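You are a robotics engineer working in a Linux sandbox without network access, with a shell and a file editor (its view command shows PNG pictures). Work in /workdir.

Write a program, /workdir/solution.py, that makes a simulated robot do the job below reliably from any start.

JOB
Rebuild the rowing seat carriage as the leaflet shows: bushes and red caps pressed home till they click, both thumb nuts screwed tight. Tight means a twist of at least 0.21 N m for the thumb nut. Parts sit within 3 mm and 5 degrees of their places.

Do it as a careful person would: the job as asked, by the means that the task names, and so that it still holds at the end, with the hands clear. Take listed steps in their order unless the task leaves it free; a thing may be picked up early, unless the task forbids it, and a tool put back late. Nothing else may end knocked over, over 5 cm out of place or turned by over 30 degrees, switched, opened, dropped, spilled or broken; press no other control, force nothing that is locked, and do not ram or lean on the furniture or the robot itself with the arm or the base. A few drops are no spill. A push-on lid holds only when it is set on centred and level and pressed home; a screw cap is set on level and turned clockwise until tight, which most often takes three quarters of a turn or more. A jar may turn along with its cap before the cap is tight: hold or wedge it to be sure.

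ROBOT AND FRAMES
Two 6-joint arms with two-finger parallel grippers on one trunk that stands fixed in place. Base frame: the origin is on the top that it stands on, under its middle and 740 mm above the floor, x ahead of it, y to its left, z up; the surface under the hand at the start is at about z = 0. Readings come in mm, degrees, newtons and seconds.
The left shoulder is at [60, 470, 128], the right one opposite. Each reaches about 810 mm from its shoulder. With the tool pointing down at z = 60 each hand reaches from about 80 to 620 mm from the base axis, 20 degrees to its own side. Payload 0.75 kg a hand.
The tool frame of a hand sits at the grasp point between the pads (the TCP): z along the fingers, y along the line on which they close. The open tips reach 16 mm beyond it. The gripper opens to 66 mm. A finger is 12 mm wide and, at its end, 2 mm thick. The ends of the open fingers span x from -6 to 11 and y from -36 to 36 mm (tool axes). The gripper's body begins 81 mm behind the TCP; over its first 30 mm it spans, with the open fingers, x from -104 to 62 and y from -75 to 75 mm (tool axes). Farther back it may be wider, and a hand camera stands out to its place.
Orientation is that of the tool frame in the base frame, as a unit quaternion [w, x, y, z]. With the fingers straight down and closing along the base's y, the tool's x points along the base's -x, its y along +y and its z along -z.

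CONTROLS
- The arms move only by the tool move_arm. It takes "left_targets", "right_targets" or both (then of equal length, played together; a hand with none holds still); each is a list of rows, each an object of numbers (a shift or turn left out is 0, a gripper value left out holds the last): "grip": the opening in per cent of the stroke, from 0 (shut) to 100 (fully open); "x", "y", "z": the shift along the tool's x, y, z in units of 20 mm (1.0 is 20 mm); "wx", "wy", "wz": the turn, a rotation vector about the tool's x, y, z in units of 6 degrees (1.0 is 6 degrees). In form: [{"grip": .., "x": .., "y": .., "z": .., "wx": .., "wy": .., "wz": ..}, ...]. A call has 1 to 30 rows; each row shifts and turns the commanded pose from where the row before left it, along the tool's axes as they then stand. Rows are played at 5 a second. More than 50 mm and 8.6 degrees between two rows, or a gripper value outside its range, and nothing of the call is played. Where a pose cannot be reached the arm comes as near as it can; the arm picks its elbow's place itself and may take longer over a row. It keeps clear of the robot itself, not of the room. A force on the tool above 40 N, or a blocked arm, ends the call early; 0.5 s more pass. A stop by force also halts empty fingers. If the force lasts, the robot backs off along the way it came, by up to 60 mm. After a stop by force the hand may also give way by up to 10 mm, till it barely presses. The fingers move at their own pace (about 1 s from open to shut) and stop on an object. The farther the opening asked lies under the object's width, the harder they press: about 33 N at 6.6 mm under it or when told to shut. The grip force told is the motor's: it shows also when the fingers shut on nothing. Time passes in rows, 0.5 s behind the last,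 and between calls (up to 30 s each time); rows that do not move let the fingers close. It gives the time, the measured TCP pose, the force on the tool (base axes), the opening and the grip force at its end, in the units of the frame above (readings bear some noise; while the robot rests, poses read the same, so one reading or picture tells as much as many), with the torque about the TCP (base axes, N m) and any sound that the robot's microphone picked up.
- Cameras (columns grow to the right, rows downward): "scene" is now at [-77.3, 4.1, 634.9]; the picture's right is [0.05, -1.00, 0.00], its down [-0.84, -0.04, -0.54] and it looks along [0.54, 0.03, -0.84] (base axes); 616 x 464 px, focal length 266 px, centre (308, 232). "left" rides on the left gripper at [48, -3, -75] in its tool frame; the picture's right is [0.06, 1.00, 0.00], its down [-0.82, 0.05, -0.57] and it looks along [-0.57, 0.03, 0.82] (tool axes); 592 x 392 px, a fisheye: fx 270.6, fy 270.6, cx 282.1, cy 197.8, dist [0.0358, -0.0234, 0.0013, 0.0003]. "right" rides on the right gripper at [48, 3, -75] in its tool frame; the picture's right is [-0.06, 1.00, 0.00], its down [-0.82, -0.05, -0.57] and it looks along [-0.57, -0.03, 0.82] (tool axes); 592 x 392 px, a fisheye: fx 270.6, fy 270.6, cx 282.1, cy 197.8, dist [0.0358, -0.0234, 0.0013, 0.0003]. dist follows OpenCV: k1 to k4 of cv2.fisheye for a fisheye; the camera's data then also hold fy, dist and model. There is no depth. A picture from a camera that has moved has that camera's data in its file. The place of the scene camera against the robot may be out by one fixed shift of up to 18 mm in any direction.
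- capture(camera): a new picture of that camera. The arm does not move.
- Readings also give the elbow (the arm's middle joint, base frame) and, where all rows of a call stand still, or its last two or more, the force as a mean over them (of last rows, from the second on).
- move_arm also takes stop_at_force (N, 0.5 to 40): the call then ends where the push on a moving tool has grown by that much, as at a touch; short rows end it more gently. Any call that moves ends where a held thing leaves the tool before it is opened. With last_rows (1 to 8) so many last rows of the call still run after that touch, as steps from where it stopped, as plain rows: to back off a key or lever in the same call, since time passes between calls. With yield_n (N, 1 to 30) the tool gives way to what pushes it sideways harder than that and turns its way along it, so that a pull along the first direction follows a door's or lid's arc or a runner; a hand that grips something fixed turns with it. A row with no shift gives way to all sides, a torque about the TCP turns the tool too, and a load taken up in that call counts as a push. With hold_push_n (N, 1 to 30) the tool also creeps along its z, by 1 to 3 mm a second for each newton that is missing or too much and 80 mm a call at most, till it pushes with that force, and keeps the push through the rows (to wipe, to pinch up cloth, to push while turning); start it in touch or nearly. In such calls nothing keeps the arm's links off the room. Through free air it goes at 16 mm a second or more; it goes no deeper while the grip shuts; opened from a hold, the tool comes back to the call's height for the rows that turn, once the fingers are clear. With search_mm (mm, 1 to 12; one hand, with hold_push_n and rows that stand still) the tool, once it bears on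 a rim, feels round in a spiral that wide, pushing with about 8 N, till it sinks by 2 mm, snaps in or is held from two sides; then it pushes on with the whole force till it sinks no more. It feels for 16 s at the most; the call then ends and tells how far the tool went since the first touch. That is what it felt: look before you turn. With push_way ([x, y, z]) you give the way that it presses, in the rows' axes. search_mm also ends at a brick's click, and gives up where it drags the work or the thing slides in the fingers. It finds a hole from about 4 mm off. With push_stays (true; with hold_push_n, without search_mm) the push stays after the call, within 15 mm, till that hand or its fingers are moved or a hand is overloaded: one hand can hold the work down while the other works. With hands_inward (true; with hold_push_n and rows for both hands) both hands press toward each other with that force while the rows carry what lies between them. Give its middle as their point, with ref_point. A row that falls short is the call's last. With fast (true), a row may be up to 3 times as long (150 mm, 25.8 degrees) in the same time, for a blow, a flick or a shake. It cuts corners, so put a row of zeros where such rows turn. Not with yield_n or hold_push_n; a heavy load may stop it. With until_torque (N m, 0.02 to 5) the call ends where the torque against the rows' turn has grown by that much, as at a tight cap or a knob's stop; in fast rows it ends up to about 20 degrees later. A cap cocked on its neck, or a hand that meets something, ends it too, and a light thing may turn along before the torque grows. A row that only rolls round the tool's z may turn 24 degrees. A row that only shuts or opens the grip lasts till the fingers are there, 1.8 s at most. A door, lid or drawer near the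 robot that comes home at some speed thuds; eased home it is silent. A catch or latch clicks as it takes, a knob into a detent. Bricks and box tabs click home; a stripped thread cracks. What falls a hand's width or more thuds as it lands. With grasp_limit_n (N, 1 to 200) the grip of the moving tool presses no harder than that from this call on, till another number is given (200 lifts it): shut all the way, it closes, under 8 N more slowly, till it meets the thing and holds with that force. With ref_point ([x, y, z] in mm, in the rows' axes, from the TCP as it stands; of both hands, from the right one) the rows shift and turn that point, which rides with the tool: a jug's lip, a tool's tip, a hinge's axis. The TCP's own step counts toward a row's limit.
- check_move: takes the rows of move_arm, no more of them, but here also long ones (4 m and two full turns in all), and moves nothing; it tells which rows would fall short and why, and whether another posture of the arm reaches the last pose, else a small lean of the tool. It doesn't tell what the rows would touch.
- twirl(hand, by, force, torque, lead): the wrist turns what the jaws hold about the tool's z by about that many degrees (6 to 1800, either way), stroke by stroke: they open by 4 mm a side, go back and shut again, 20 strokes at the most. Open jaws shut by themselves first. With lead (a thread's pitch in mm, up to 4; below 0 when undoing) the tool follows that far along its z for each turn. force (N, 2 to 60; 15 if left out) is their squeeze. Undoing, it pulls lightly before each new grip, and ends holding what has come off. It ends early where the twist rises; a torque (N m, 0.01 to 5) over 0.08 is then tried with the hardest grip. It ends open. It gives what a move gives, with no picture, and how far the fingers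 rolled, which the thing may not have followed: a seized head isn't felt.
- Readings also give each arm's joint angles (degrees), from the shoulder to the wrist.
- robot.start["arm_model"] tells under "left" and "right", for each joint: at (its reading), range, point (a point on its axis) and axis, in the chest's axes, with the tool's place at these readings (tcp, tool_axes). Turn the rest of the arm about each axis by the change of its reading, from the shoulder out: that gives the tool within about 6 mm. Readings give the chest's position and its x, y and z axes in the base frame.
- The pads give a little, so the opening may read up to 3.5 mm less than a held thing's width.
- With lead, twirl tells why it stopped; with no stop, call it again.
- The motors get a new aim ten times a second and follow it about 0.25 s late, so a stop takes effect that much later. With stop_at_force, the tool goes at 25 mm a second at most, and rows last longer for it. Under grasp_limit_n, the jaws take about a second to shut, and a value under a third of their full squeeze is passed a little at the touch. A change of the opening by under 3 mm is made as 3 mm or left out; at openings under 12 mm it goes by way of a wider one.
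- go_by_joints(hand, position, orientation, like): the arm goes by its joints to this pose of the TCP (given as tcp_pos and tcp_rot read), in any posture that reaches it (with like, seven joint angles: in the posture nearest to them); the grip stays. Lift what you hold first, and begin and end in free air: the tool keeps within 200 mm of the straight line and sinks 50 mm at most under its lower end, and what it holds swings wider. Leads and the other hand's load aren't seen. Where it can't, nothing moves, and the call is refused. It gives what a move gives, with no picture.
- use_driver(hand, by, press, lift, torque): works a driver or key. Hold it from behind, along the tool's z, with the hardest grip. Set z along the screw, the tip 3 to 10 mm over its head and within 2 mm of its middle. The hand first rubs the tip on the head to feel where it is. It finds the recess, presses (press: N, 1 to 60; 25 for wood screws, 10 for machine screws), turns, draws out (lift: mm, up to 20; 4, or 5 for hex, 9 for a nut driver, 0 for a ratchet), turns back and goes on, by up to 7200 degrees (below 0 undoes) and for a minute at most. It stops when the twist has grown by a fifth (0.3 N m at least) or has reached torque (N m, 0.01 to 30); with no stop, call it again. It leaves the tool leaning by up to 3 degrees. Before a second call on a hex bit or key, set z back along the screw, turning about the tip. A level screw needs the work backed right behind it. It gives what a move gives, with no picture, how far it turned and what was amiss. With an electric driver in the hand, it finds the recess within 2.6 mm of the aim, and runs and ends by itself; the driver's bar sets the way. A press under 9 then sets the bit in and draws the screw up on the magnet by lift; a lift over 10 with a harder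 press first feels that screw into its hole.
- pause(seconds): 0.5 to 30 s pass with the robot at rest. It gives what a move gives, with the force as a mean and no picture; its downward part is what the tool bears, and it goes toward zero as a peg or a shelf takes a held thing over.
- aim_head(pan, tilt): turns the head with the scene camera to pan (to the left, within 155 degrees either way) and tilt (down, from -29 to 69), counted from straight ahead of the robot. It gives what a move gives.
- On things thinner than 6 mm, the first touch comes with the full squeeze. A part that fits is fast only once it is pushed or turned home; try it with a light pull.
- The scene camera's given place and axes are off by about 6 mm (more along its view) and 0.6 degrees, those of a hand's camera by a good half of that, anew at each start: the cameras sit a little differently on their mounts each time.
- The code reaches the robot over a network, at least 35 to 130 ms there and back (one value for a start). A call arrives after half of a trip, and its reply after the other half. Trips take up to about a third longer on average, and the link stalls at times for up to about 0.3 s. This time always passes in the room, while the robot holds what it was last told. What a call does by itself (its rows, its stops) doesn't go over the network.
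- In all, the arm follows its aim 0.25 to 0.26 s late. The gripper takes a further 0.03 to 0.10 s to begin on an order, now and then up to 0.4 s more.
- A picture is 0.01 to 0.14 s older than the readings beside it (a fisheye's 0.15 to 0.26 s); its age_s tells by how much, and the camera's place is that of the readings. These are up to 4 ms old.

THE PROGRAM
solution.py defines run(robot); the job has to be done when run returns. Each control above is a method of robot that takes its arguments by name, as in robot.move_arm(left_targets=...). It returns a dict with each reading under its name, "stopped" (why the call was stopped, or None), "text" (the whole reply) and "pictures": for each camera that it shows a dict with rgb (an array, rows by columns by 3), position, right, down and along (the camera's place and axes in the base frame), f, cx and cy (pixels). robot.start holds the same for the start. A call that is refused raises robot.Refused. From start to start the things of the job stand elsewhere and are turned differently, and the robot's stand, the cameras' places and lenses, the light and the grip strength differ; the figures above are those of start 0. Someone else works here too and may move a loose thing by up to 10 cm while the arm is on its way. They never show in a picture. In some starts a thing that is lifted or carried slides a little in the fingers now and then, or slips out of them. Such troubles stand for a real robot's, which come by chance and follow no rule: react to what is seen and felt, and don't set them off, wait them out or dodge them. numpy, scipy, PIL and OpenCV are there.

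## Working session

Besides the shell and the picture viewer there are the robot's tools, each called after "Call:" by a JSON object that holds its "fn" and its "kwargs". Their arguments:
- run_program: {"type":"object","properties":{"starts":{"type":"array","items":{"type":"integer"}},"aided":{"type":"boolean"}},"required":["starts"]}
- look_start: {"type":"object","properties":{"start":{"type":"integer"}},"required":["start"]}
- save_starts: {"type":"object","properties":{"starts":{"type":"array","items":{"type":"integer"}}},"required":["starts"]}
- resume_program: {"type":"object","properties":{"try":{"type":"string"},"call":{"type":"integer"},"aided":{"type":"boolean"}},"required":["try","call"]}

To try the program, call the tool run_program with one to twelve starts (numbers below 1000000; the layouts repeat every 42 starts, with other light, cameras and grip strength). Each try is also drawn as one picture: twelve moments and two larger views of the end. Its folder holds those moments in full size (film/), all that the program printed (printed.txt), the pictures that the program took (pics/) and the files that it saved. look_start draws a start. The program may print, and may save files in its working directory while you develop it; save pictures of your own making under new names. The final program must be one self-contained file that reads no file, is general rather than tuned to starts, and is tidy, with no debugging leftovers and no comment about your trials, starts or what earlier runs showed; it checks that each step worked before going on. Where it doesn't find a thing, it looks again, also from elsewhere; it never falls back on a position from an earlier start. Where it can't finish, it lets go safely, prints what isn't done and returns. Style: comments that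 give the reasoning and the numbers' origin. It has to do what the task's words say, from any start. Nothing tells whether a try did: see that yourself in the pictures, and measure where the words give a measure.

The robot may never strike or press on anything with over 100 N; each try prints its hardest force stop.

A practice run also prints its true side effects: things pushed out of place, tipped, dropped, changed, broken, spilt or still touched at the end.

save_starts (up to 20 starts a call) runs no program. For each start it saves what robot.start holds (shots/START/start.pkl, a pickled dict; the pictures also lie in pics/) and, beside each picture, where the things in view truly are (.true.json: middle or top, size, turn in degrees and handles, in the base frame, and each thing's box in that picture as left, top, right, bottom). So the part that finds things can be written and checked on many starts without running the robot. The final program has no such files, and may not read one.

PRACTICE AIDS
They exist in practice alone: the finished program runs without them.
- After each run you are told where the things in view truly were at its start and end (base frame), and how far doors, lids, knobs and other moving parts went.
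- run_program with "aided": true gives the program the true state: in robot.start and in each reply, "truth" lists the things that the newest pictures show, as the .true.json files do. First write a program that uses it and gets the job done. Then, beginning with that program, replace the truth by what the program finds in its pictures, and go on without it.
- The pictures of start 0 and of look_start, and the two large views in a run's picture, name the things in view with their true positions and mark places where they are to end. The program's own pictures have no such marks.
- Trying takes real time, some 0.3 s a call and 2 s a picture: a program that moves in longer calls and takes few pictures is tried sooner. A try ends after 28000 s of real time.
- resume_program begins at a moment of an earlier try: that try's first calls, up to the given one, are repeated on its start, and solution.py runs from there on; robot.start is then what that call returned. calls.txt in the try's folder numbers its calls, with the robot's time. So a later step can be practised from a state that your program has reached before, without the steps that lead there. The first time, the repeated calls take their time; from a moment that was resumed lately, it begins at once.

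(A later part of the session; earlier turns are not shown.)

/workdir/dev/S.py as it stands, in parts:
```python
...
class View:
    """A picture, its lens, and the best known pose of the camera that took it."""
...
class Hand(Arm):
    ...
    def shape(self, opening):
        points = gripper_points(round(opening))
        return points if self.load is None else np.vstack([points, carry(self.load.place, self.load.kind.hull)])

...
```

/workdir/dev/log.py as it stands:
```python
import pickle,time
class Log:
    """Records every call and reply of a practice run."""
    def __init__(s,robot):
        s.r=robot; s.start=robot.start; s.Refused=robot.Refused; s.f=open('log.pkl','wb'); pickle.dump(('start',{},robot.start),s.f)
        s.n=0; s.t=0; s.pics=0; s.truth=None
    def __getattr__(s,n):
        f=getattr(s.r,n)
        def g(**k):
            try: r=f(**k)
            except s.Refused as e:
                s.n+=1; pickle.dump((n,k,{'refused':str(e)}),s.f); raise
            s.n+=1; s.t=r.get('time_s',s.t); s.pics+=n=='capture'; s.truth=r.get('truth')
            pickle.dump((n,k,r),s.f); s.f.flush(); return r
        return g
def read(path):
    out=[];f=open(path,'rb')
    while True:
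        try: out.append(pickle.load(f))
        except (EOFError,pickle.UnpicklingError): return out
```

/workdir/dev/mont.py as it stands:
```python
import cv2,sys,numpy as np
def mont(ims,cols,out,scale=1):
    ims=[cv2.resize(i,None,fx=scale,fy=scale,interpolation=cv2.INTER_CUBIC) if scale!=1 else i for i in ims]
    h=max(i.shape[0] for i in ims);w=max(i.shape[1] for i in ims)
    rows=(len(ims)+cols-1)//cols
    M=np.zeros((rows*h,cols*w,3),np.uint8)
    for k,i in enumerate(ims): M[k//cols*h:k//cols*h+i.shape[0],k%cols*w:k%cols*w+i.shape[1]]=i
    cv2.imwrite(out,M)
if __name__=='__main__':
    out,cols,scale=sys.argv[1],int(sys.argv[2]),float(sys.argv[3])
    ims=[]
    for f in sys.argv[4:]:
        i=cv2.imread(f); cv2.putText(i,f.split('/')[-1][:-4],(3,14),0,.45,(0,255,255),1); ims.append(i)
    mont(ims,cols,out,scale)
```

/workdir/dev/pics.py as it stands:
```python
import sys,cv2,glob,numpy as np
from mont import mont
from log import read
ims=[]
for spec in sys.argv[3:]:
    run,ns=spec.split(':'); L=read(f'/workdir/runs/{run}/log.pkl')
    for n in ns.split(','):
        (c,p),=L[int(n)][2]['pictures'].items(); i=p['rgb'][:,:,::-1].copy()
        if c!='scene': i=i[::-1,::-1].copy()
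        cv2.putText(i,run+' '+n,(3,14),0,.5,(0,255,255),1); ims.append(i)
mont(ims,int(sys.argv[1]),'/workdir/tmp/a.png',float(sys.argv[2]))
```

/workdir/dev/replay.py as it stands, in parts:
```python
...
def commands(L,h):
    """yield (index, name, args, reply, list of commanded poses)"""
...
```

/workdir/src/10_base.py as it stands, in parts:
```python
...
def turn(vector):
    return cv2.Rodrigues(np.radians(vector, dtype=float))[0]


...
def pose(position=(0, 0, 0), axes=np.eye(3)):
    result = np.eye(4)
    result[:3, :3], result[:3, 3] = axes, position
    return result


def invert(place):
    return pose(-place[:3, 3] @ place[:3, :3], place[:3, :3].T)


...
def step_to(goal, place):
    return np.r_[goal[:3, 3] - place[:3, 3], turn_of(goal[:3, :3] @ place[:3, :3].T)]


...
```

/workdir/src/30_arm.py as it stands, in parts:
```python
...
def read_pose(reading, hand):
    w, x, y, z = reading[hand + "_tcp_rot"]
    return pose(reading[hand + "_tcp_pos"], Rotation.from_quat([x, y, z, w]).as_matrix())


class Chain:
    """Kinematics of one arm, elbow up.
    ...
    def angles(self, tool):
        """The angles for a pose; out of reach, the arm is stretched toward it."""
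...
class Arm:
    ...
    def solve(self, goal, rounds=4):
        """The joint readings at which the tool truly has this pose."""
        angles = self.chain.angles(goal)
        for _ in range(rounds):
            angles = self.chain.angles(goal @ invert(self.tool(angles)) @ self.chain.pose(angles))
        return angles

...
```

```bash
cd /workdir; tail -n +10 runs/015_start0/notes.txt | cut -c1-260 | grep -v '\^\^\|~~' | sed 's/ (right hand): the force on the tool changed by//'
```

```text
[27 p12 t62] candidate spacer ring 0.47 right [251.2  76.8   4. ] 0.98 70.70 0
[29 p13 t67] candidate spacer ring -5.69 right [249.5  76.    4. ] 1.00 70.84 0
[31 p14 t69]    near 0.73 129 [ 0.2  0.1  0.  -0.  -0.   0. ]
[32 p14 t71]    settle [ 0.7  1.7  4.   0.6 -0.4 -0.1]
[33 p14 t72]    reach [ 1.7  1.8 -1.4  0.6 -0.3  0.2] [-1.6, -6.1, -0.9] row 4 (right hand): the force on the tool changed []
[34 p14 t74]    grip 20.80 32.50 [1.8, 4.2, 1.7]
[36 p15 t75]    load spacer ring 0.94 102 [ 2.2 -0.1 18.3] [  0.4   0.2 -57.3] 20.80
[39 p16 t82]    load spacer ring 0.85 102 [ 2.2 -0.1 18.2] [  0.1   0.3 -57.3] 20.80
[39 p16 t82]    frame right 1.00 68 [ 0.6  1.9 -0.  -0.1 -0.1  0.1]
[40 p16 t84]    settle [ 1.1  1.2  4.6  0.6 -0.3 -0.2]
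[41 p16 t85]    settle [-0.7 -1.  -0.9 -0.   0.1 -0.1]
[42 p16 t86]    settle [ 0.3  0.1  0.1  0.3 -0.1 -0.1]
[43 p16 t91]    reach [-0.  -0.9 -2.4  0.2 -0.1  0.1] [-0.2, -0.4, 9.7]  []
[46 p17 t94]    check 0.58 128 [ 0.1 -0.2 -0.4]
[46 p17 t94] candidate seat roller 3.00 left [420.8  87.2  24.9] 0.90 -46.68 0
[49 p18 t105] candidate seat roller -3.00 left [417.8  84.   24.9] 0.89 -47.16 0
[51 p19 t107]    near 0.90 137 [ 0.8 -0.  -2.  -0.  -0.1  0. ]
[52 p19 t109]    settle [ 2.3  1.2 -2.4  0.4  0.3  0.2]
[53 p19 t110]    settle [ 2.6 -0.4 -0.5  0.1 -0.   0.3]
[54 p19 t111]    settle [ 2.1 -1.8 -0.6 -0.2  0.   0.4]
[55 p19 t114]    reach [ 1.9 -0.7 -2.1  0.2  0.1  0.3] [-0.1, -1.7, 1.0]  []
[56 p19 t115]    grip 46.90 33.00 [0.2, -0.3, 4.0]
[58 p20 t117]    load seat roller 0.83 125 [ 1.1  0.1 44.9] [  0.1  -0.2 -57.3] 46.90
[58 p20 t117] hand over 0.02 [200.  60.   0.] -71.12
[60 p21 t120]    load seat roller 0.82 125 [ 1.   0.2 45.1] [ -0.1  -0.2 -57.3] 46.90
[61 p21 t122]    reach [ 1.3  0.3 -6.3 -0.   0.   0.1] [-0.2, 0.1, 0.1] row 8 (left hand): the force on the tool changed  []
[63 p21 t125] candidate seat roller 0.01 right [198.8  59.7  24.9] 2 75.30 0
[67 p22 t136] candidate seat roller -5.99 right [196.   60.   24.9] 0.80 75.59 0
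[69 p23 t138]    near 0.87 136 [ 1.3  0.7 -0.3  0.1 -0.1 -0. ]
[70 p23 t140]    settle [-0.6 -0.8  0.7 -0.2 -0.  -0. ]
[71 p23 t142]    reach [-1.1 -0.9  0.7  0.3  0.1 -0. ] [0.8, 1.1, 0.8]  []
[72 p23 t143]    grip 47.00 32.70 [0.1, 1.3, 5.3]
[74 p24 t145]    load seat roller 0.89 121 [ 3.  0. 41.] [  0.6  -0.  -57.3] 47.00
[76 p25 t149]    load seat roller 0.77 121 [ 3.1 -0.  41. ] [  0.5   0.  -57.3] 47.00
[76 p25 t149]    frame right 1.00 68 [-0.8 -0.  -0.3  0.   0.1  0. ]
[77 p25 t151]    settle [-0.7 -1.6  6.   0.4 -0.4  0.2]
[78 p25 t152]    settle [-0.1 -0.8  6.7  0.6 -0.2 -0.3]
[79 p25 t157]    reach [-0.5 -1.2 -1.4 -0.   0.1  0.1] [1.5, 2.5, 9.4]  []
[82 p26 t159]    check 0.75 135 [ 0.   0.5 -0.9]
[82 p26 t159] candidate bronze bush 0.16 right [ 452.8 -141.5    8. ] 0.94 39.90 0
[84 p27 t163] candidate bronze bush -5.99 right [ 451.2 -139.2    8. ] 1.00 40.20 0
[86 p28 t165]    near 0.78 96 [-0.8 -0.   0.8  0.  -0.   0. ]
[87 p28 t167]    settle [-0.2 -1.1 -0.4  0.1  0.1 -0.1]
[88 p28 t168]    reach [-0.6 -1.   0.6  0.2  0.  -0.3] [1.1, 0.1, 0.8]  []
[89 p28 t170]    grip 26.70 33.30 [1.7, 1.1, 4.2]
[91 p29 t171]    load bronze bush 0.90 77 [ 3.1 -0.  23.2] [ -0.6  -0.1 -57.3] 26.70
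[93 p30 t177]    load bronze bush 0.96 77 [ 3.1 -0.1 23.1] [ -0.2   0.1 -57.3] 26.70
[93 p30 t177]    frame right 1.00 72 [ 1.2 -0.1  0.2 -0.1 -0.1 -0. ]
[94 p30 t179]    settle [-0.3 -1.1  3.6  0.3 -0.3 -0. ]
[95 p30 t180]    settle [-0.4 -0.8  4.3  0.1  0.   0.1]
[96 p30 t182]    reach [  0.2  -0.7 -10.6  -0.3   0.1  -0.4] [-0.1, -0.1, -4.4] row 7 (right hand): the force on the tool changed []
[99 p31 t185]    check 0.73 96 [-0.9 -1.2  1.7]
[101 p31 t189]    settle [ -5.2  -0.4 -15.4  -1.8   1.    0.6]
[102 p31 t190]    settle [ -2.4  -0.8 -15.3  -1.5   0.9  -0. ]
[103 p31 t192]    settle [ -2.2  -1.  -10.7  -1.5   1.    0.3]
[104 p31 t194]    reach [ -3.1  -2.1 -17.1  -1.6   1.2  -0.3] [0.2, -0.1, 3.7]  []
[104 p31 t194]    press [] ['stopped', 'text', 'time_s', 'chest position', 'chest axes', 'head pan, tilt', 'truth', 'pictures']
[106 p32 t196] candidate guide roller 3.00 left [203.2 163.2  11. ] 0.89 -64.94 0
[110 p33 t207] candidate guide roller -3.00 left [205.5 163.2  11. ] 0.94 -64.59 0
[112 p34 t209]    near 0.87 126 [-0.3  0.2  0.4 -0.  -0.2  0. ]
[113 p34 t211]    settle [-0.9  2.   1.   0.3 -0.1  0.2]
[114 p34 t212]    settle [ 0.2 -0.4  1.1 -0.  -0.1  0.1]
[115 p34 t214]    reach [ 0.2  0.8 -0.3  0.3 -0.1  0.2] [0.1, 0.2, 0.5]  []
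[116 p34 t215]    grip 30.70 33.10 [0.5, -0.8, 7.0]
[118 p35 t216]    load guide roller 0.94 89 [ 2.3  0.1 23.7] [ -0.7  -0.4 -57.3] 30.70
[118 p35 t216] hand over 0.02 [200.  60.   0.] -71.12
[120 p36 t219]    load guide roller 0.92 89 [ 2.3  0.1 23.7] [ -0.8  -0.5 -57.3] 30.70
[121 p36 t221]    reach [-0.3  1.3 -7.6  0.2  0.   0.1] [0.3, -1.0, -0.2] row 8 (left hand): the force on the tool changed  []
[123 p36 t224] candidate guide roller 0.01 right [200.3  58.6  11. ] 2 75.12 0
[127 p37 t234] candidate guide roller -5.99 right [200.   59.2  11. ] 0.90 75.16 0
[129 p38 t236]    near 0.80 127 [-0.6 -1.3  2.2 -0.1 -0.  -0. ]
[130 p38 t238]    settle [-2.4 -1.4 -4.1 -0.2  0.2  0.1]
[131 p38 t239]    settle [-2.3 -1.2 -0.3 -0.4  0.2  0.1]
[132 p38 t240]    settle [-1.7  0.2 -0.6  0.1  0.1  0.1]
[133 p38 t243]    reach [-1.6 -1.1 -2.4  0.  -0.   0.1] [-0.3, -0.4, 1.4]  []
[134 p38 t244]    grip 30.60 33.20 [0.3, -0.2, 4.1]
[136 p39 t246]    load guide roller 0.83 98 [ 4.2 -0.1 24.5] [  0.3   0.6 -57.3] 30.60
[138 p40 t248]    load guide roller 0.86 98 [ 4.1 -0.2 24.8] [  0.1   0.7 -57.3] 30.60
[138 p40 t248]    frame right 1.00 89 [-0.4 -0.  -0.2  0.   0.2 -0.1]
[139 p40 t250]    settle [-1.4 -2.6  1.7  0.3 -0.1 -0.1]
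[140 p40 t252]    settle [-1.4 -2.9  1.3  0.1  0.  -0.1]
[141 p40 t253]    settle [-1.  -2.1  2.  -0.   0.1 -0.3]
[142 p40 t255]    reach [ -0.1  -1.1 -80.2   0.1  -0.1  -0.3] [-1.9, -4.3, -0.7] row 4 (right hand): the force on the tool changed []
[143 p40 t268]    search None ['the right tool went since the first touch: [-2.2, -4.0, -73.2]']
[144 p40 t270]    reach [ 0.1 -0.2 -3.7 -0.4  0.  -0.1] [-1.6, -5.8, -0.2]  []
[147 p41 t273]    check 0.59 131 [ 0.   0.3 -1.7]
[147 p41 t273] candidate spacer sleeve 3.00 left [ 92.  179.2  20. ] 0.98 -83.68 0
[151 p42 t282] candidate spacer sleeve -3.00 left [ 90.5 180.   20. ] 0.92 -83.96 0
[153 p43 t284]    near 0.90 126 [ 0.2 -0.5 -1.4  0.  -0.2  0. ]
[154 p43 t286]    settle [ 0.4  0.3 -0.7  0.3  0.2  0.3]
[155 p43 t288]    reach [ 0.8 -0.5  0.3  0.3  0.1  0.2] [-0.7, -0.9, 1.4]  []
[156 p43 t290]    grip 15.00 32.80 [0.3, -1.1, 6.2]
[158 p44 t291]    load spacer sleeve 0.82 83 [ 2.   0.1 37.3] [ -0.   -0.2 -57.3] 15.00
[158 p44 t291] hand over 0.02 [200.  60.   0.] -71.12
[160 p45 t294]    load spacer sleeve 0.84 83 [ 2.   0.1 37.4] [  0.1  -0.3 -57.3] 15.00
[161 p45 t296]    reach [ 1.5 -2.3 -7.4  0.2  0.1  0.4] [-0.3, 0.2, -0.8] row 9 (left hand): the force on the tool changed  []
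[163 p45 t299] candidate spacer sleeve 0.01 right [198.6  62.1  20. ] 2 75.38 0
[167 p46 t310] candidate spacer sleeve -5.99 right [197.8  61.5  20. ] 0.93 75.45 0
[169 p47 t312]    near 0.94 126 [-0.1 -0.1  0.3 -0.2 -0.2  0. ]
[170 p47 t313]    settle [-0.1 -1.7 -0.   0.  -0.1  0.2]
[171 p47 t316]    reach [ 0.8 -2.1  0.3 -0.   0.  -0.4] [0.0, -1.1, -0.2]  []
[172 p47 t316]    grip 15.00 32.80 [0.1, -0.1, 4.8]
[174 p48 t318]    load spacer sleeve 0.89 85 [ 4.2 -0.3 37.1] [  0.1   0.7 -57.3] 15.00
[176 p49 t323]    load spacer sleeve 0.96 84 [ 4.3 -0.3 37. ] [  0.2   0.6 -57.3] 15.00
[176 p49 t323]    frame right 1.00 71 [-0.2  0.2  0.1  0.   0.   0.2]
[177 p49 t325]    settle [-0.4 -0.8  3.4  0.2  0.1 -0.1]
[178 p49 t329]    reach [-0.1 -0.1 -2.1 -0.2 -0.1 -0.5] [-1.1, 0.0, 8.8]  []
[181 p50 t331]    check 0.85 126 [ 0.1 -0.4 -1.8]
[181 p50 t331] candidate push cap 0.22 right [ 167.2 -316.     8. ] 0.99 55.10 0
[183 p51 t336] candidate push cap -5.99 right [ 168.8 -316.     8. ] 0.98 54.72 0
[185 p52 t338]    near 0.98 58 [ 0.   0.1 -0.9  0.  -0.1  0. ]
[186 p52 t340]    settle [-0.7  2.1  1.5  0.3 -0.1  0.4]
[187 p52 t342]    settle [ 0.3 -0.8 -0.1 -0.3  0.1 -0.1]
[188 p52 t344]    reach [0.4 1.7 1.  0.1 0.  0. ] [0.1, -0.4, 2.1]  []
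[189 p52 t345]    grip 17.30 32.80 [-0.3, 1.6, 2.6]
[191 p53 t346]    load push cap 1.00 27 [-0.5 -0.  19.3] [  0.8  -0.  -57.3] 17.30
[193 p54 t350]    load push cap 0.93 27 [-0.5 -0.  19.3] [  1.2  -0.1 -57.3] 17.30
[193 p54 t350]    frame right 1.00 78 [-0.8 -0.5  0.1 -0.1  0.1 -0. ]
[194 p54 t352]    settle [ 0.5  0.6  1.4  0.  -0.1  0. ]
[195 p54 t354]    reach [  0.3  -1.2 -16.3  -0.9   0.9  -0. ] [-1.2, -6.1, 23.7]  []
[195 p54 t354] cap None ["right joints allow a turn about the tool's z of: [160.0, -190.0]", 'heard: snap'] [-0.25, 0.1, 0.04] 17.30 [-36.9 -34.9 113.6]
[198 p55 t357] candidate thumb nut 0.03 right [ 283.2 -253.5   12.5] 0.70 44.09 0
[200 p56 t359] candidate thumb nut -5.99 right [ 284.  -252.    12.5] 0.90 29.20 0
[202 p57 t361]    near 0.83 64 [-0.5 -0.1  1.5 -0.  -0.  -5.8]
[203 p57 t363]    settle [ 0.4  1.2  0.8  0.  -0.1 -0.1]
[204 p57 t365]    reach [ 1.2  0.6 -0.4  0.4 -0.  -0. ] [1.5, 0.5, 1.8]  []
[205 p57 t366]    grip 28.50 32.90 [0.3, 0.0, 4.0]
[207 p58 t367]    load thumb nut 0.72 46 [-2.1 -0.  28.8] [ -0.8  -0.1 -57.3] 28.50
[209 p59 t371]    load thumb nut 0.73 45 [-2.1 -0.  28.8] [ -0.7  -0.2 -57.3] 28.50
[209 p59 t371]    frame right 1.00 71 [ 0.3 -0.8 -0.  -0.   0.  -0.1]
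[210 p59 t373]    settle [ 1.5 -0.6  0.1 -0.1  0.1 -0.6]
[211 p59 t374]    settle [-0.6  0.4  0.4  0.1 -0.1  0.3]
[212 p59 t376]    reach [  0.7   1.3 -12.2   0.2  -0.2  -0.1] [-1.2, 0.3, -3.0] row 3 (right hand): the force on the tool changed []
[212 p59 t376] nut stopped in row 3 as much as was asked; the commanded pose now lies on the row's line, as far along as the tool got ["right joints allow a turn about the tool's z of: [210.0, -130.0]", "stopped i
[213 p59 t439] twirl None ['fingers rolled: 910.0', 'strokes: 8'] [0.0, 0.07, 0.04] 44.80 [ 13.3 -69.9 121.2]
[214 p59 t510] twirl the twist at the wrist rose to the torque asked for ['fingers rolled: 772.0', 'strokes: 7', 'stopped: the twist at the wrist rose to the torque asked for'] [0.0, 0.06, 0.0] 44.50 [ 12.  -70.4 110.2]
```

```bash
cd /workdir
for s in 3 7; do echo == $s; tail -n 32 runs/015_start$s/notes.txt | cut -c1-200 | grep -v '\^\^\|~~' | sed 's/ (right hand): the force on the tool changed//'; done; grep -h "settle" runs/015_start*/notes.txt | wc -l
```

```text
== 3
[76 p25 t173]    reach [-1.7 -0.7 -1.5 -0.2  0.3 -0. ] [-0.1, 0.2, 1.8]  []
[77 p25 t174]    grip 47.20 32.50 [0.4, -0.2, 2.3]
[79 p26 t176]    load seat roller 0.76 126 [ 2.5 -0.1 41.6] [ -0.    0.2 -57.3] 47.20
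[81 p27 t180]    load seat roller 0.73 126 [ 2.6 -0.2 41.6] [ -0.1   0.3 -57.3] 47.20
[81 p27 t180]    frame right 1.00 67 [ 0.   0.1 -0.4  0.1  0.  -0. ]
[82 p27 t182]    settle [-0.5 -0.5  4.8  0.3 -0.3  0.1]
[83 p27 t184]    reach [ -0.7   0.2 -57.   -1.2   0.8   0.1] [0.1, -2.1, -1.4] row 8 []
[84 p27 t191]    search stopped in row 3 (right hand): it sank and bears again, or is held from two sides; the commanded pose is now the measured one ['the right tool went since the first touch: [-1.1
[85 p27 t194]    reach [ -0.4  -0.5 -14.1  -1.2   0.7   0. ] [-1.8, -2.1, 1.8]  []
[86 p27 t212]    search None ['the right tool went since the first touch: [-1.9, -1.3, -2.3]']
[87 p27 t214]    reach [ 0.4  0.1  0.4 -0.2  0.2  0.4] [-3.1, -5.3, 1.4]  []
[90 p28 t217]    check 0.72 137 [-0.3 -0.1  0.5]
[90 p28 t217] candidate bronze bush 1.12 right [448. -36.   8.] 0.94 -86.80 0
[93 p29 t221] candidate bronze bush -5.37 right [492.  -84.8   8. ] 0.96 -93.28 0
[95 p30 t224]    near 0.73 96 [ 0.2  1.   1.9 -0.  -0.  -0. ]
[96 p30 t226]    settle [ 1.4 -0.1 -1.5  0.   0.2 -0.3]
[97 p30 t227]    reach [ 0.6 -0.  -1.   0.2  0.2 -0.3] [-0.2, 0.6, 0.6]  []
[98 p30 t228]    grip 27.00 32.70 [0.3, 0.7, 4.4]
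[100 p31 t230]    load bronze bush 0.71 86 [ 3.4 -0.1 24.6] [ -2.3   0.  -57.3] 27.00
[101 p31 t233] Traceback (most recent call last):
  File "solution.py", line 1430, in run
    job.fetch(kind); yaw=job.thread(pin,seat)
  File "solution.py", line 1374, in thread
    yaw = self.aim(pin, seat)
  File "solution.py", line 1364, in aim
    hand.travel(hand.solve(hand.standing(self.on_pin(pin, pin.top + 22), yaw)))
  File "solution.py", line 1060, in travel
    raise Trouble(self.reading["stopped"])
<run_path>.Trouble: stopped in row 6 (right hand): the held thing left the tool; the commanded pose is now the measured one

== 7
[4 p1 t5] scene frame 0.96 [327.8 -91.4  -0.2  -0.3  -0.1   6.3   0.    0.1  -0. ]
[6 p2 t12]    frame left 0.98 102 [ 9.2 -6.6  1.9 -1.2  1.9  1.3]
[8 p3 t16]    frame left 0.99 99 [ 1.9 -0.5  0.9 -0.1  0.3  0.2]
[10 p4 t21]    frame left 1.00 135 [ 0.2  0.2 -0.4  0.1  0.2  0. ]
[13 p5 t30]    frame right 1.00 106 [ 0.8 -2.8 -0.3  0.2  0.   0.3]
[15 p6 t33]    frame right 1.00 133 [-1.3  0.1 -0.7  0.  -0.4 -0. ]
[17 p7 t39]    frame right 1.00 93 [ 2.9 -0.9  2.   0.4 -0.1 -0.2]
[18 p7 t44] belief [322.9 -80.6   0.1  -4.    6.9   6.8   0.2   0.2   0.3]
[18 p7 t44] loose spacer ring [380.8 252.8] 0.95; spacer ring [202.2 -36.8] 0.90; seat roller [228.  357.5] 0.74; seat roller [629.5 539.2] 0.45; bronze bush [268.8 203.2] 0.97; bronze bush [403.2 181
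[27 p12 t62] candidate spacer ring 0.35 right [202.2 -36.8   4. ] 0.90 116.83 0
[30 p13 t68] candidate spacer ring 0.12 right [202.2 -36.8   4. ] 0.90 56.83 0
[32 p14 t74] candidate spacer ring 0.17 right [202.2 -36.8   4. ] 0.90 41.83 0
[34 p15 t79] candidate spacer ring 0.20 right [202.2 -36.8   4. ] 0.90 41.83 0
[36 p16 t85] candidate spacer ring 0.20 right [202.2 -36.8   4. ] 0.90 41.83 0
[38 p17 t92] Traceback (most recent call last):
  File "solution.py", line 1430, in run
    job.fetch(kind); yaw=job.thread(pin,seat)
  File "solution.py", line 1346, in fetch
    hand = self.pick(kind)
  File "solution.py", line 1318, in pick
    raise Trouble(f"could not get a clear look at a {kind.name}")
<run_path>.Trouble: could not get a clear look at a spacer ring

40
```

```bash
cd /workdir && python3 dev/pics.py 4 0.8 015_start7:4,29,32,34,21,23,25,27 2>&1 | tail -1; python3 - <<'E'
import sys; sys.path.insert(0,'dev')
from log import read
L=read('runs/015_start7/log.pkl'); print([(i,x[0]) for i,x in enumerate(L) if i>17 and x[0]=='capture'])
E
```

```text
ValueError: not enough values to unpack (expected 1, got 0)
[(19, 'capture'), (21, 'capture'), (23, 'capture'), (25, 'capture'), (27, 'capture'), (30, 'capture'), (32, 'capture'), (34, 'capture'), (36, 'capture'), (38, 'capture')]
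```

```bash
cd /workdir && python3 dev/pics.py 4 0.8 015_start7:19,30,32,34,21,23,25,27 015_start0:21,23,25,27
```

```text
(no output)
```

View /workdir/tmp/a.png

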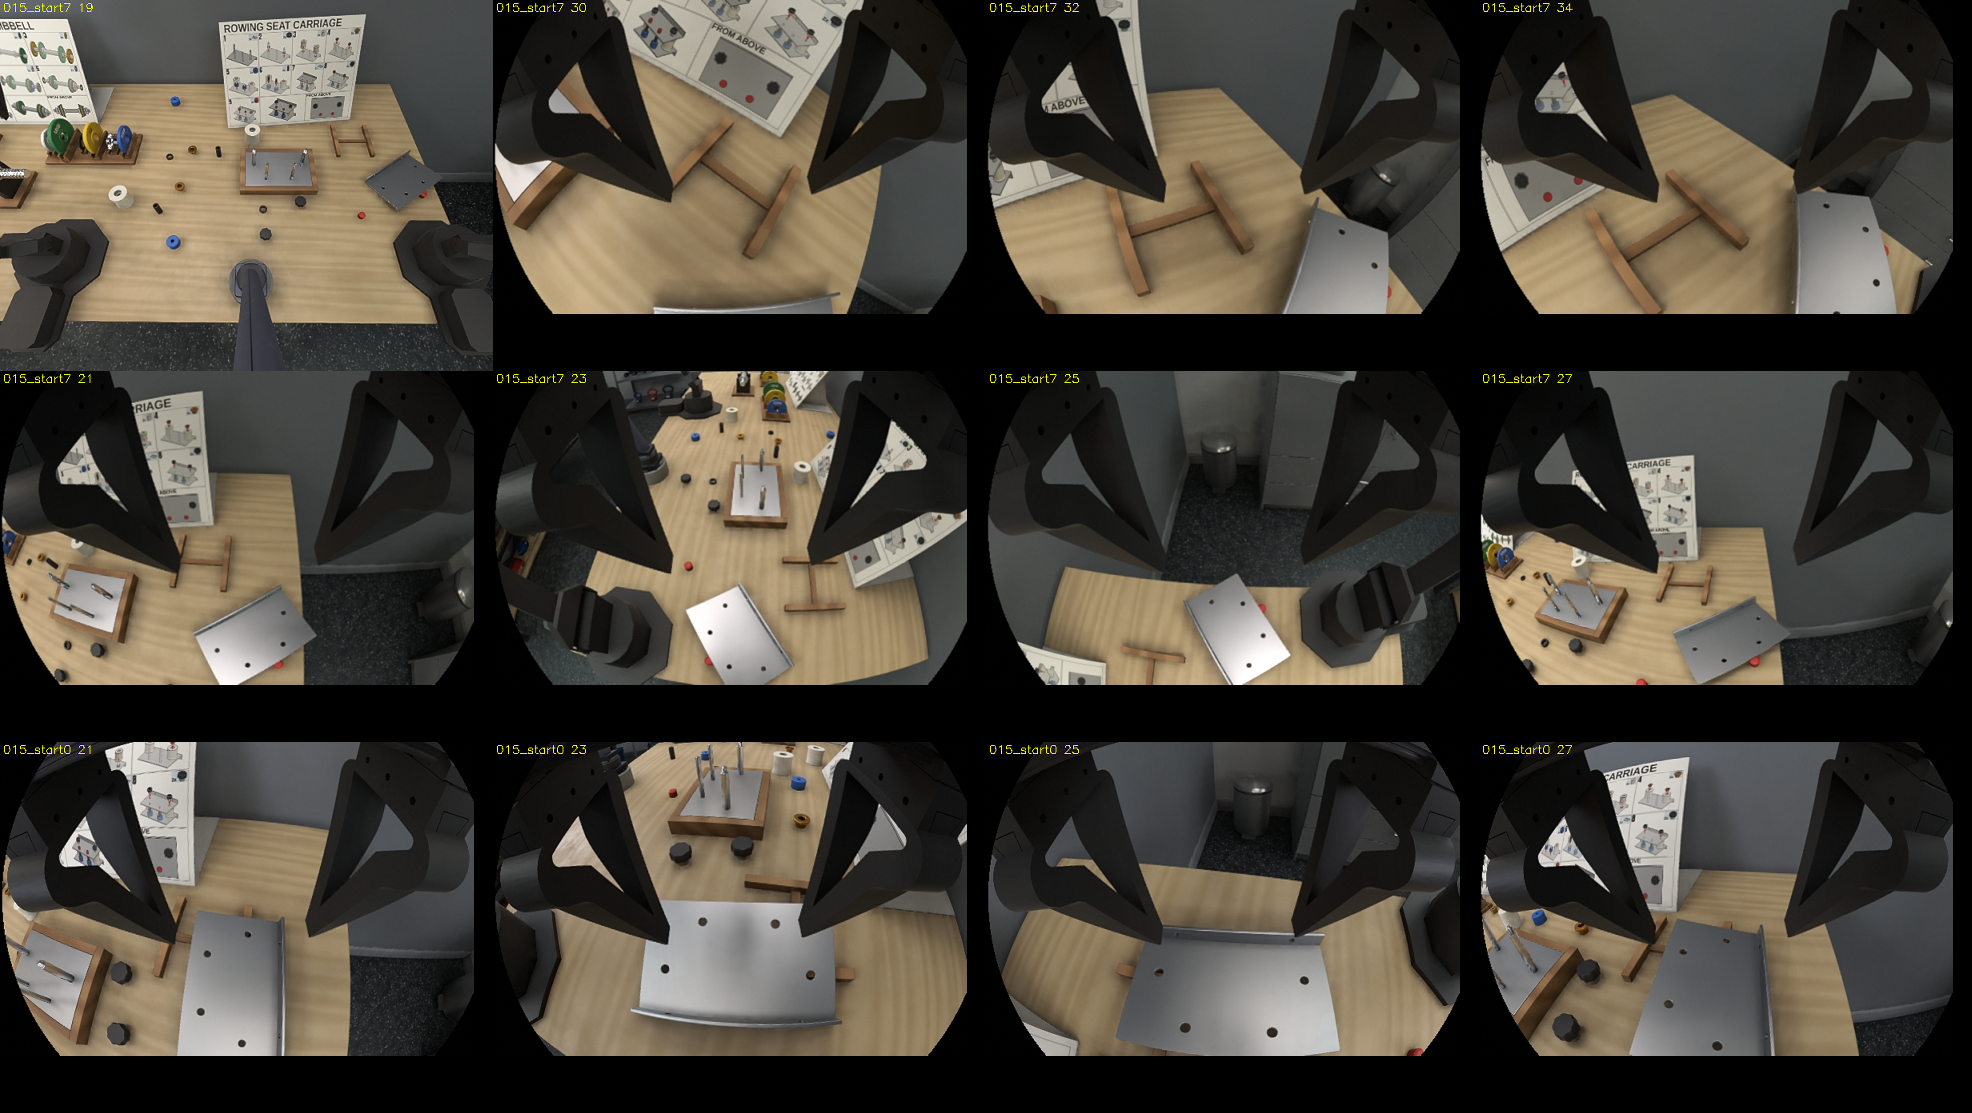

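```bash
cd /workdir && python3 - <<'E'
import sys; sys.path.insert(0,'dev')
from replay import *
L=read('runs/015_start7/log.pkl'); ch=Chain(L[0][2],'right')
for i,n,k,r,path in commands(L,'right'):
    if i>=18: print(i,n,len(path),'cmd',path[-1][:3,3],'got',r['right_tcp_pos'],ch.angles(read_pose(r,'right')),r['stopped'],[l for l in r['text'].splitlines() if not l.startswith(('left','right','chest','head','time'))])
E
```

```text
18 move_arm 18 cmd [ 226.64 -471.18  333.24] got [228.0, -470.4, 330.4] [ -0.17 -20.83  88.07   0.   112.76  -0.4 ] None []
20 move_arm 5 cmd [ 294.98 -440.58  347.19] got [293.5, -441.5, 341.4] [  6.8   -7.83  76.34   0.18 112.17   1.25] None []
22 move_arm 16 cmd [ 294.35 -440.63  352.34] got [293.6, -442.2, 347.6] [  7.07  -7.43  74.72  -0.39 113.31 -88.76] None []
24 move_arm 27 cmd [ 288.92 -442.96  352.09] got [291.0, -442.2, 347.4] [  6.72  -7.72  75.01   0.15 113.59  90.94] None []
26 move_arm 16 cmd [ 142.86 -460.59  329.58] got [141.6, -461.5, 328.2] [-154.57  -49.99  102.03   16.26  150.65 -147.83] None []
28 move_arm 30 cmd [ 389.83 -345.83  240.02] got [73.2, -510.9, 314.5] [-167.27  -49.17  102.05   16.12  129.37 -161.86] None []
29 move_arm 13 cmd [195.14 -33.59 101.15] got [372.7, -326.9, 144.0] [ 35.02  13.75  94.23 -18.54  78.67   5.31] None []
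31 move_arm 22 cmd [196.65 -27.78 104.62] got [379.2, -333.0, 142.6] [ 33.58  14.11  94.02 -18.64  77.98  64.86] None []
33 move_arm 22 cmd [195.84 -27.36 103.61] got [379.3, -330.9, 141.4] [ 33.89  14.29  94.04 -18.7   77.72  80.08] None []
35 move_arm 24 cmd [194.67 -26.55 102.81] got [379.7, -330.6, 141.2] [ 33.74  14.22  94.1  -18.45  77.41  79.65] None []
37 move_arm 24 cmd [193.61 -25.78 102.09] got [379.5, -330.1, 139.4] [ 33.97  14.3   94.41 -18.73  77.04  79.71] None []
```

```bash
cd /workdir && cat > dev/t27.py <<'E'
from replay import *
import glob,pickle
D=[]
for run in sorted(glob.glob('runs/01[145]_start*')):
    L=read(run+'/log.pkl')
    for h in('left','right'):
        ch=Chain(L[0][2],h); sure=False; prev=None; q0=None
        ev={i:(n,k,r,path) for i,n,k,r,path in commands(L,h)}
        for i,(n,k,r) in enumerate(L):
            if n=='twirl': sure=False
            if i in ev:
                path=ev[i][3]; qc=np.array([ch.angles(p) for p in path]); q=ch.angles(read_pose(r,h))
                if n=='go_by_joints': sure=True; prev=qc[-1]; q0=q; continue
                if r['stopped'] or 'hold_push_n' in k or abs(q-qc[-1]).max()>4: sure=False
                if sure and 'stop_at_force' not in k and len(path)>1 and k[h+'_targets'][-1]=={} and k[h+'_targets'][-2]!={}:
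                    seq=np.vstack([prev,qc]); d=np.diff(seq,axis=0); way=np.zeros(6); runl=np.zeros(6); last=np.zeros(6)
                    for x in d:
                        mv=abs(x)>.02; w=np.where(mv,np.sign(x),way); runl=np.where(w==way,runl,0)+abs(x)*mv; way=w; last=np.where(mv,abs(x),last)
                    D.append(dict(run=run[5:],h=h,q=q,e=q-qc[-1],way=way,runl=runl,last=last,moved=abs(q-q0),n=len(path),grip=r[h+'_grip_force']>10))
                prev=qc[-1]; q0=q
pickle.dump(D,open('tmp/lag.pkl','wb')); print(len(D))
def feats(d,j):
    q=d['q']; s=np.sin(np.radians(np.cumsum(q[[1,2,4]]))); w=d['way'][j]
    if j==1: return [1,s[0],s[1],s[2],-w,-w*(s[0]+.6*s[1]),-w*min(d['last'][j],1)]
    if j==2: return [1,s[1],s[2],-w,-w*s[1],-w*min(d['last'][j],1)]
    if j==4: return [1,s[2],np.cos(np.radians(q[5])),-w,-w*min(d['last'][j],1)]
    if j==3: return [1,np.sin(np.radians(q[5])),-w,-w*min(d['last'][j],1)]
    return [1,-w,-w*min(d['last'][j],1)]
for j in range(6):
    print('joint',j)
    allr=[]
    for key in sorted({(d['run'],d['h']) for d in D}):
        S_=[d for d in D if (d['run'],d['h'])==key and d['runl'][j]>1.6 and d['moved'][j]>.3]
        if len(S_)<16: continue
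        A=np.array([feats(d,j) for d in S_]); y=np.array([d['e'][j] for d in S_]); c=np.linalg.solve(A.T@A+.02*np.eye(A.shape[1]),A.T@y)
        if j<3: print('  ',key,len(S_),c,'rms %.2f'%np.std(y-A@c))
    S_=[d for d in D if d['runl'][j]>1.6 and d['moved'][j]>.3]; A=np.array([feats(d,j) for d in S_]); y=np.array([d['e'][j] for d in S_]); c=np.linalg.lstsq(A,y,rcond=None)[0]
    print('   all',len(S_),c,'rms %.2f'%np.std(y-A@c))
E
python3 dev/t27.py
```

```text
213
joint 0
   ('015_start0', 'right') 23 [0.02 0.15 0.28] rms 0.22
   all 106 [-0.03  0.27  0.02] rms 0.22
joint 1
   ('014_start0', 'right') 17 [-0.33  1.21  0.78  0.73 -0.42  0.83  0.58] rms 0.13
   ('014_start2', 'right') 16 [-0.18  1.37  0.56  0.31  0.56  0.05  0.22] rms 0.16
   ('015_start0', 'right') 38 [ 1.16  1.1  -0.44  0.03 -0.13  0.56  0.43] rms 0.37
   ('015_start3', 'right') 16 [ 0.99  0.88 -0.46 -0.14  0.38  0.38 -0.32] rms 0.19
   all 141 [ 0.04  1.03  0.6   0.1  -0.12  0.6   0.33] rms 0.30
joint 2
   ('014_start0', 'right') 19 [ 0.37  0.25 -0.08 -1.95  2.37  0.61] rms 0.36
   ('014_start2', 'right') 20 [ 0.6  -0.13 -0.64  1.76 -1.52 -0.08] rms 0.47
   ('015_start0', 'right') 54 [-0.81  0.96  1.54  0.57 -0.63  0.88] rms 0.74
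   ('015_start3', 'right') 24 [-0.76  1.22  0.98 -0.46  0.58  0.68] rms 0.45
   all 177 [-0.04  0.45  0.76  0.34 -0.13  0.51] rms 0.58
joint 3
   all 56 [-0.01  0.12  0.07  0.18] rms 0.15
joint 4
   all 180 [ 0.03 -0.05  0.08 -0.01  0.17] rms 0.36
joint 5
   all 89 [-0.04  0.1   0.28] rms 0.24
```

```bash
cd /workdir && cat > dev/t28.py <<'E'
from replay import *
import pickle
D=pickle.load(open('tmp/lag.pkl','rb'))
S_=[d for d in D if d['run']=='015_start0' and d['h']=='right']
for d in S_[8:52]: print(d['n'],int(d['grip']),'q',d['q'][[0,1,2,4]].round(),'e',d['e'][[0,1,2,4]],'way',d['way'][[0,1,2,4]].astype(int),'run',d['runl'][[0,1,2,4]].round(1))
L=read('runs/015_start0/log.pkl'); m=[]
for i,(n,k,r) in enumerate(L):
    if n=='capture' and k['camera']=='right':
        p=read_pose(L[i-1][2],'right') if 'right_tcp_pos' in L[i-1][2] else None
        if p is not None: m.append((invert(p)@View(r['pictures']['right']).pose)[:3,3])
print(np.std(m,0),abs(m-np.median(m,0)).max(0))
E
python3 dev/t28.py
```

```text
19 0 q [70. 64. 19. 96.] e [-0.3  -0.14  2.84 -1.24] way [ 1  1 -1  1] run [ 59.   85.5 109.3  48.2]
5 0 q [70. 66. 25. 89.] e [-0.25  0.22  1.12 -0.54] way [ 0  1  1 -1] run [0.  2.1 7.3 7.8]
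5 0 q [70. 67. 27. 87.] e [0.09 0.87 0.29 0.05] way [-1  1  1 -1] run [0.4 0.6 2.8 3.1]
25 1 q [58. 49. 40. 91.] e [ 0.23  1.65  0.87 -0.36] way [-1 -1  1 -1] run [11.7 18.9  9.4  3.3]
4 1 q [58. 48. 44. 88.] e [ 0.16  1.76  0.7  -0.22] way [ 1 -1  1 -1] run [0.1 0.4 4.1 3.5]
3 1 q [58. 48. 43. 88.] e [ 0.15  1.73  0.8  -0.19] way [ 0 -1 -1  1] run [0.  0.1 1.2 0.3]
3 1 q [58. 48. 43. 88.] e [0.17 1.7  0.07 0.23] way [ 0 -1  1 -1] run [0.  0.1 1.  0.2]
9 0 q [58. 49. 40. 92.] e [ 0.16  1.49  1.83 -0.49] way [ 0 -1 -1  1] run [ 0.   3.3 15.3 17. ]
24 0 q [  0. -21.  88. 113.] e [ 0.32  0.3   0.49 -0.45] way [-1 -1  1  1] run [58.4 68.4 49.3 21. ]
21 0 q [74. 55. 37. 88.] e [-0.31  0.39  1.77 -0.51] way [ 1  1 -1 -1] run [74.7 75.7 52.5 24.6]
4 0 q [74. 55. 38. 87.] e [-0.5   0.51  0.31 -0.34] way [ 1  1  1 -1] run [0.2 0.  2.2 0.9]
5 0 q [74. 56. 40. 84.] e [-0.33  0.59  0.27 -0.45] way [-1  1  1 -1] run [0.1 0.8 2.4 3.1]
4 1 q [74. 57. 39. 85.] e [-0.26  2.3   0.26  0.27] way [ 0 -1 -1  1] run [0.  1.5 4.8 4.7]
16 1 q [58. 51. 32. 98.] e [ 0.15  2.57 -0.11 -0.2 ] way [-1 -1  1 -1] run [17.   6.9  9.8  6. ]
4 1 q [58. 51. 36. 94.] e [-0.39  2.62 -0.4  -0.06] way [ 1 -1  1 -1] run [0.5 0.8 4.4 3.9]
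3 1 q [58. 50. 37. 94.] e [-0.27  2.39  0.17 -0.34] way [ 0 -1  1 -1] run [0.  0.3 0.2 0.1]
6 0 q [58. 50. 39. 91.] e [ 0.2   2.    1.29 -0.55] way [ 0 -1 -1  1] run [ 0.   2.  10.8 10.5]
13 0 q [39. 46. 53. 81.] e [ 0.36  2.23 -0.16 -0.17] way [-1 -1  1 -1] run [19.   4.2 15.4 10.4]
4 0 q [39. 48. 57. 75.] e [-0.32  0.71 -0.11 -0.16] way [ 1  1  1 -1] run [0.7 3.2 4.4 6.2]
5 0 q [39. 49. 59. 72.] e [-0.15  0.68 -0.26 -0.05] way [ 0  1  1 -1] run [0.  1.  1.9 2.8]
4 1 q [39. 49. 57. 75.] e [0.32 2.39 0.5  0.2 ] way [ 0 -1 -1  1] run [0.  2.5 3.8 4.3]
24 1 q [58. 49. 38. 93.] e [-0.34  2.31  0.19 -0.38] way [ 1 -1  1 -1] run [19.7  1.6  4.2  2.7]
4 1 q [58. 49. 42. 89.] e [-0.29  2.64 -0.58  0.12] way [ 0 -1  1 -1] run [0.  0.8 4.9 4.5]
3 1 q [58. 49. 43. 89.] e [-0.25  2.35  0.1  -0.5 ] way [ 0 -1  1 -1] run [0.  0.2 0.2 0.1]
24 0 q [  0. -21.  88. 113.] e [ 0.58  0.64 -0.16 -0.21] way [-1 -1  1  1] run [58.5 66.2 48.2 23.1]
21 0 q [74. 56. 34. 90.] e [-0.49  1.57 -1.38  1.45] way [ 1  1 -1 -1] run [74.6 75.7 52.1 24.6]
4 0 q [74. 56. 41. 83.] e [-0.57  1.21 -0.42  0.28] way [ 1  1  1 -1] run [0.2 0.9 5.8 5.7]
4 0 q [74. 56. 43. 80.] e [-0.49  1.98 -1.13  0.76] way [ 1 -1  1 -1] run [0.2 0.8 2.7 3. ]
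3 0 q [74. 56. 44. 79.] e [-0.49  2.04 -0.45 -0.  ] way [ 1 -1  1 -1] run [0.  0.1 0.3 0.2]
3 0 q [74. 56. 44. 80.] e [-0.45  2.07 -0.57  0.3 ] way [1 0 1 1] run [0.  0.  0.1 0.3]
4 1 q [74. 57. 41. 82.] e [-0.26  2.67 -0.26  0.61] way [ 0 -1 -1  1] run [0.  2.  4.7 4.7]
10 1 q [61. 37. 57. 85.] e [ 0.06  1.84 -1.16  0.45] way [-1  1  1 -1] run [13.7  1.4 16.9  2.5]
4 1 q [61. 37. 60. 82.] e [-0.33  2.7  -1.41  0.84] way [ 1 -1  1 -1] run [0.6 1.  3.2 3.6]
3 1 q [61. 37. 60. 82.] e [-0.3   2.69 -1.45  0.84] way [ 0 -1  1 -1] run [0.  0.2 0.3 0.1]
3 1 q [61. 37. 61. 81.] e [ 0.27  2.41 -0.93  0.37] way [-1 -1  1 -1] run [0.6 0.2 0.3 0.1]
17 0 q [  1. -21.  88. 113.] e [ 0.91  0.78 -0.43  0.22] way [-1 -1  1  1] run [61.6 55.6 28.4 29.8]
21 0 q [74. 56. 34. 89.] e [-0.27  1.35 -0.4   0.67] way [ 1  1 -1 -1] run [74.9 76.5 53.9 24. ]
4 0 q [74. 57. 37. 87.] e [-0.25  2.93 -1.64  1.14] way [ 0 -1  1 -1] run [0.  1.2 4.3 3. ]
4 0 q [74. 57. 40. 83.] e [-0.24  2.52 -1.59  1.17] way [ 0 -1  1 -1] run [0.  0.2 2.8 3.3]
4 1 q [75. 57. 39. 84.] e [-0.05  2.83 -0.48  0.82] way [ 0 -1 -1  1] run [0.  1.7 5.  4.7]
20 1 q [61. 35. 58. 86.] e [ 0.27  1.55 -1.02  0.64] way [-1  1  1 -1] run [13.9  1.3  8.1  3. ]
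4 1 q [61. 35. 62. 82.] e [ 0.32  2.22 -0.72  0.46] way [ 0 -1  1 -1] run [0.  0.7 3.  3.1]
6 0 q [61. 35. 62. 81.] e [ 0.23  2.62 -0.16  0.56] way [ 0 -1 -1  1] run [0.  3.9 7.3 8.7]
18 0 q [ 54. -16. 131.  65.] e [ 0.43  0.77 -0.49  0.51] way [-1 -1  1 -1] run [ 7.1 49.5 68.6 16.5]
[0.37 0.52 0.15] [0.97 1.4  0.36]
```

```bash
cd /workdir && cat > dev/t29.py <<'E'
from replay import *
L=read('runs/015_start0/log.pkl'); h='right'; ch=Chain(L[0][2],h)
print(open('runs/015_start0/calls.txt').read()[1500:2100])
for dec in(None,3,2):
    cmd=None; out=[]; rows=0; E=[]
    for i,(n,k,r) in enumerate(L):
        if n=='go_by_joints' and k['hand']==h:
            w,x,y,z=k['orientation']; cmd=pose(k['position'],Rotation.from_quat([x,y,z,w]).as_matrix()); rows=0; out.append('J')
        elif n=='move_arm' and h+'_targets' in k and cmd is not None:
            for row in k[h+'_targets']:
                f=(lambda x:x) if dec is None else (lambda x:round(x,dec))
                cmd=cmd@pose([20*f(row.get(a,0)) for a in 'xyz'],turn([6*f(row.get(a,0)) for a in('wx','wy','wz')])); rows+=1
            if r['stopped'] or 'hold_push_n' in k: cmd=None; continue
            q=ch.angles(read_pose(r,h)); e=q-ch.angles(cmd); E.append(e)
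            if abs(q[0])<3: out.append(f"{i}:{rows} {step_to(read_pose(r,h),cmd)}")
    print(dec,np.std(E,0)); 
    if dec is None: print('\n'.join(out))
E
python3 dev/t29.py
```

```text
 s move_arm
80 157.6 s move_arm
81 159.4 s move_arm
82 159.5 s capture
83 163.1 s move_arm
84 163.2 s capture
85 164.9 s move_arm
86 165.1 s capture
87 166.9 s move_arm
88 168.5 s move_arm
89 169.7 s move_arm
90 171.1 s move_arm
91 171.2 s capture
92 176.8 s move_arm
93 176.9 s capture
94 178.7 s move_arm
95 179.9 s move_arm
96 182.5 s move_arm
97 183.5 s move_arm
98 185.1 s move_arm
99 185.2 s capture
100 186.5 s move_arm
101 188.7 s move_arm
102 190.3 s move_arm
103 191.7 s move_arm
104 194.4 s move_arm
105 196.0 s move_arm
106 196.1 s capture
107 197.2 s go_by_joints
108 202.8 s move_arm
10
None [0.32 0.84 0.82 0.16 0.51 0.35]
J
18:63 [ 0.58  0.17 -4.67  0.24  0.94  0.69]
J
47:87 [ 1.95  1.14 -3.23  0.06  0.34  0.14]
J
108:24 [ 3.23  1.81 -1.06  0.04  0.27  0.05]
J
149:17 [ 2.64  2.76 -0.18  0.03  0.56  0.23]
J
219:14 [ 3.46  1.88 -0.91  0.14  0.56  0.2 ]
3 [0.33 0.85 0.82 0.16 0.51 0.35]
2 [0.41 0.95 1.18 0.22 0.66 0.5 ]
```

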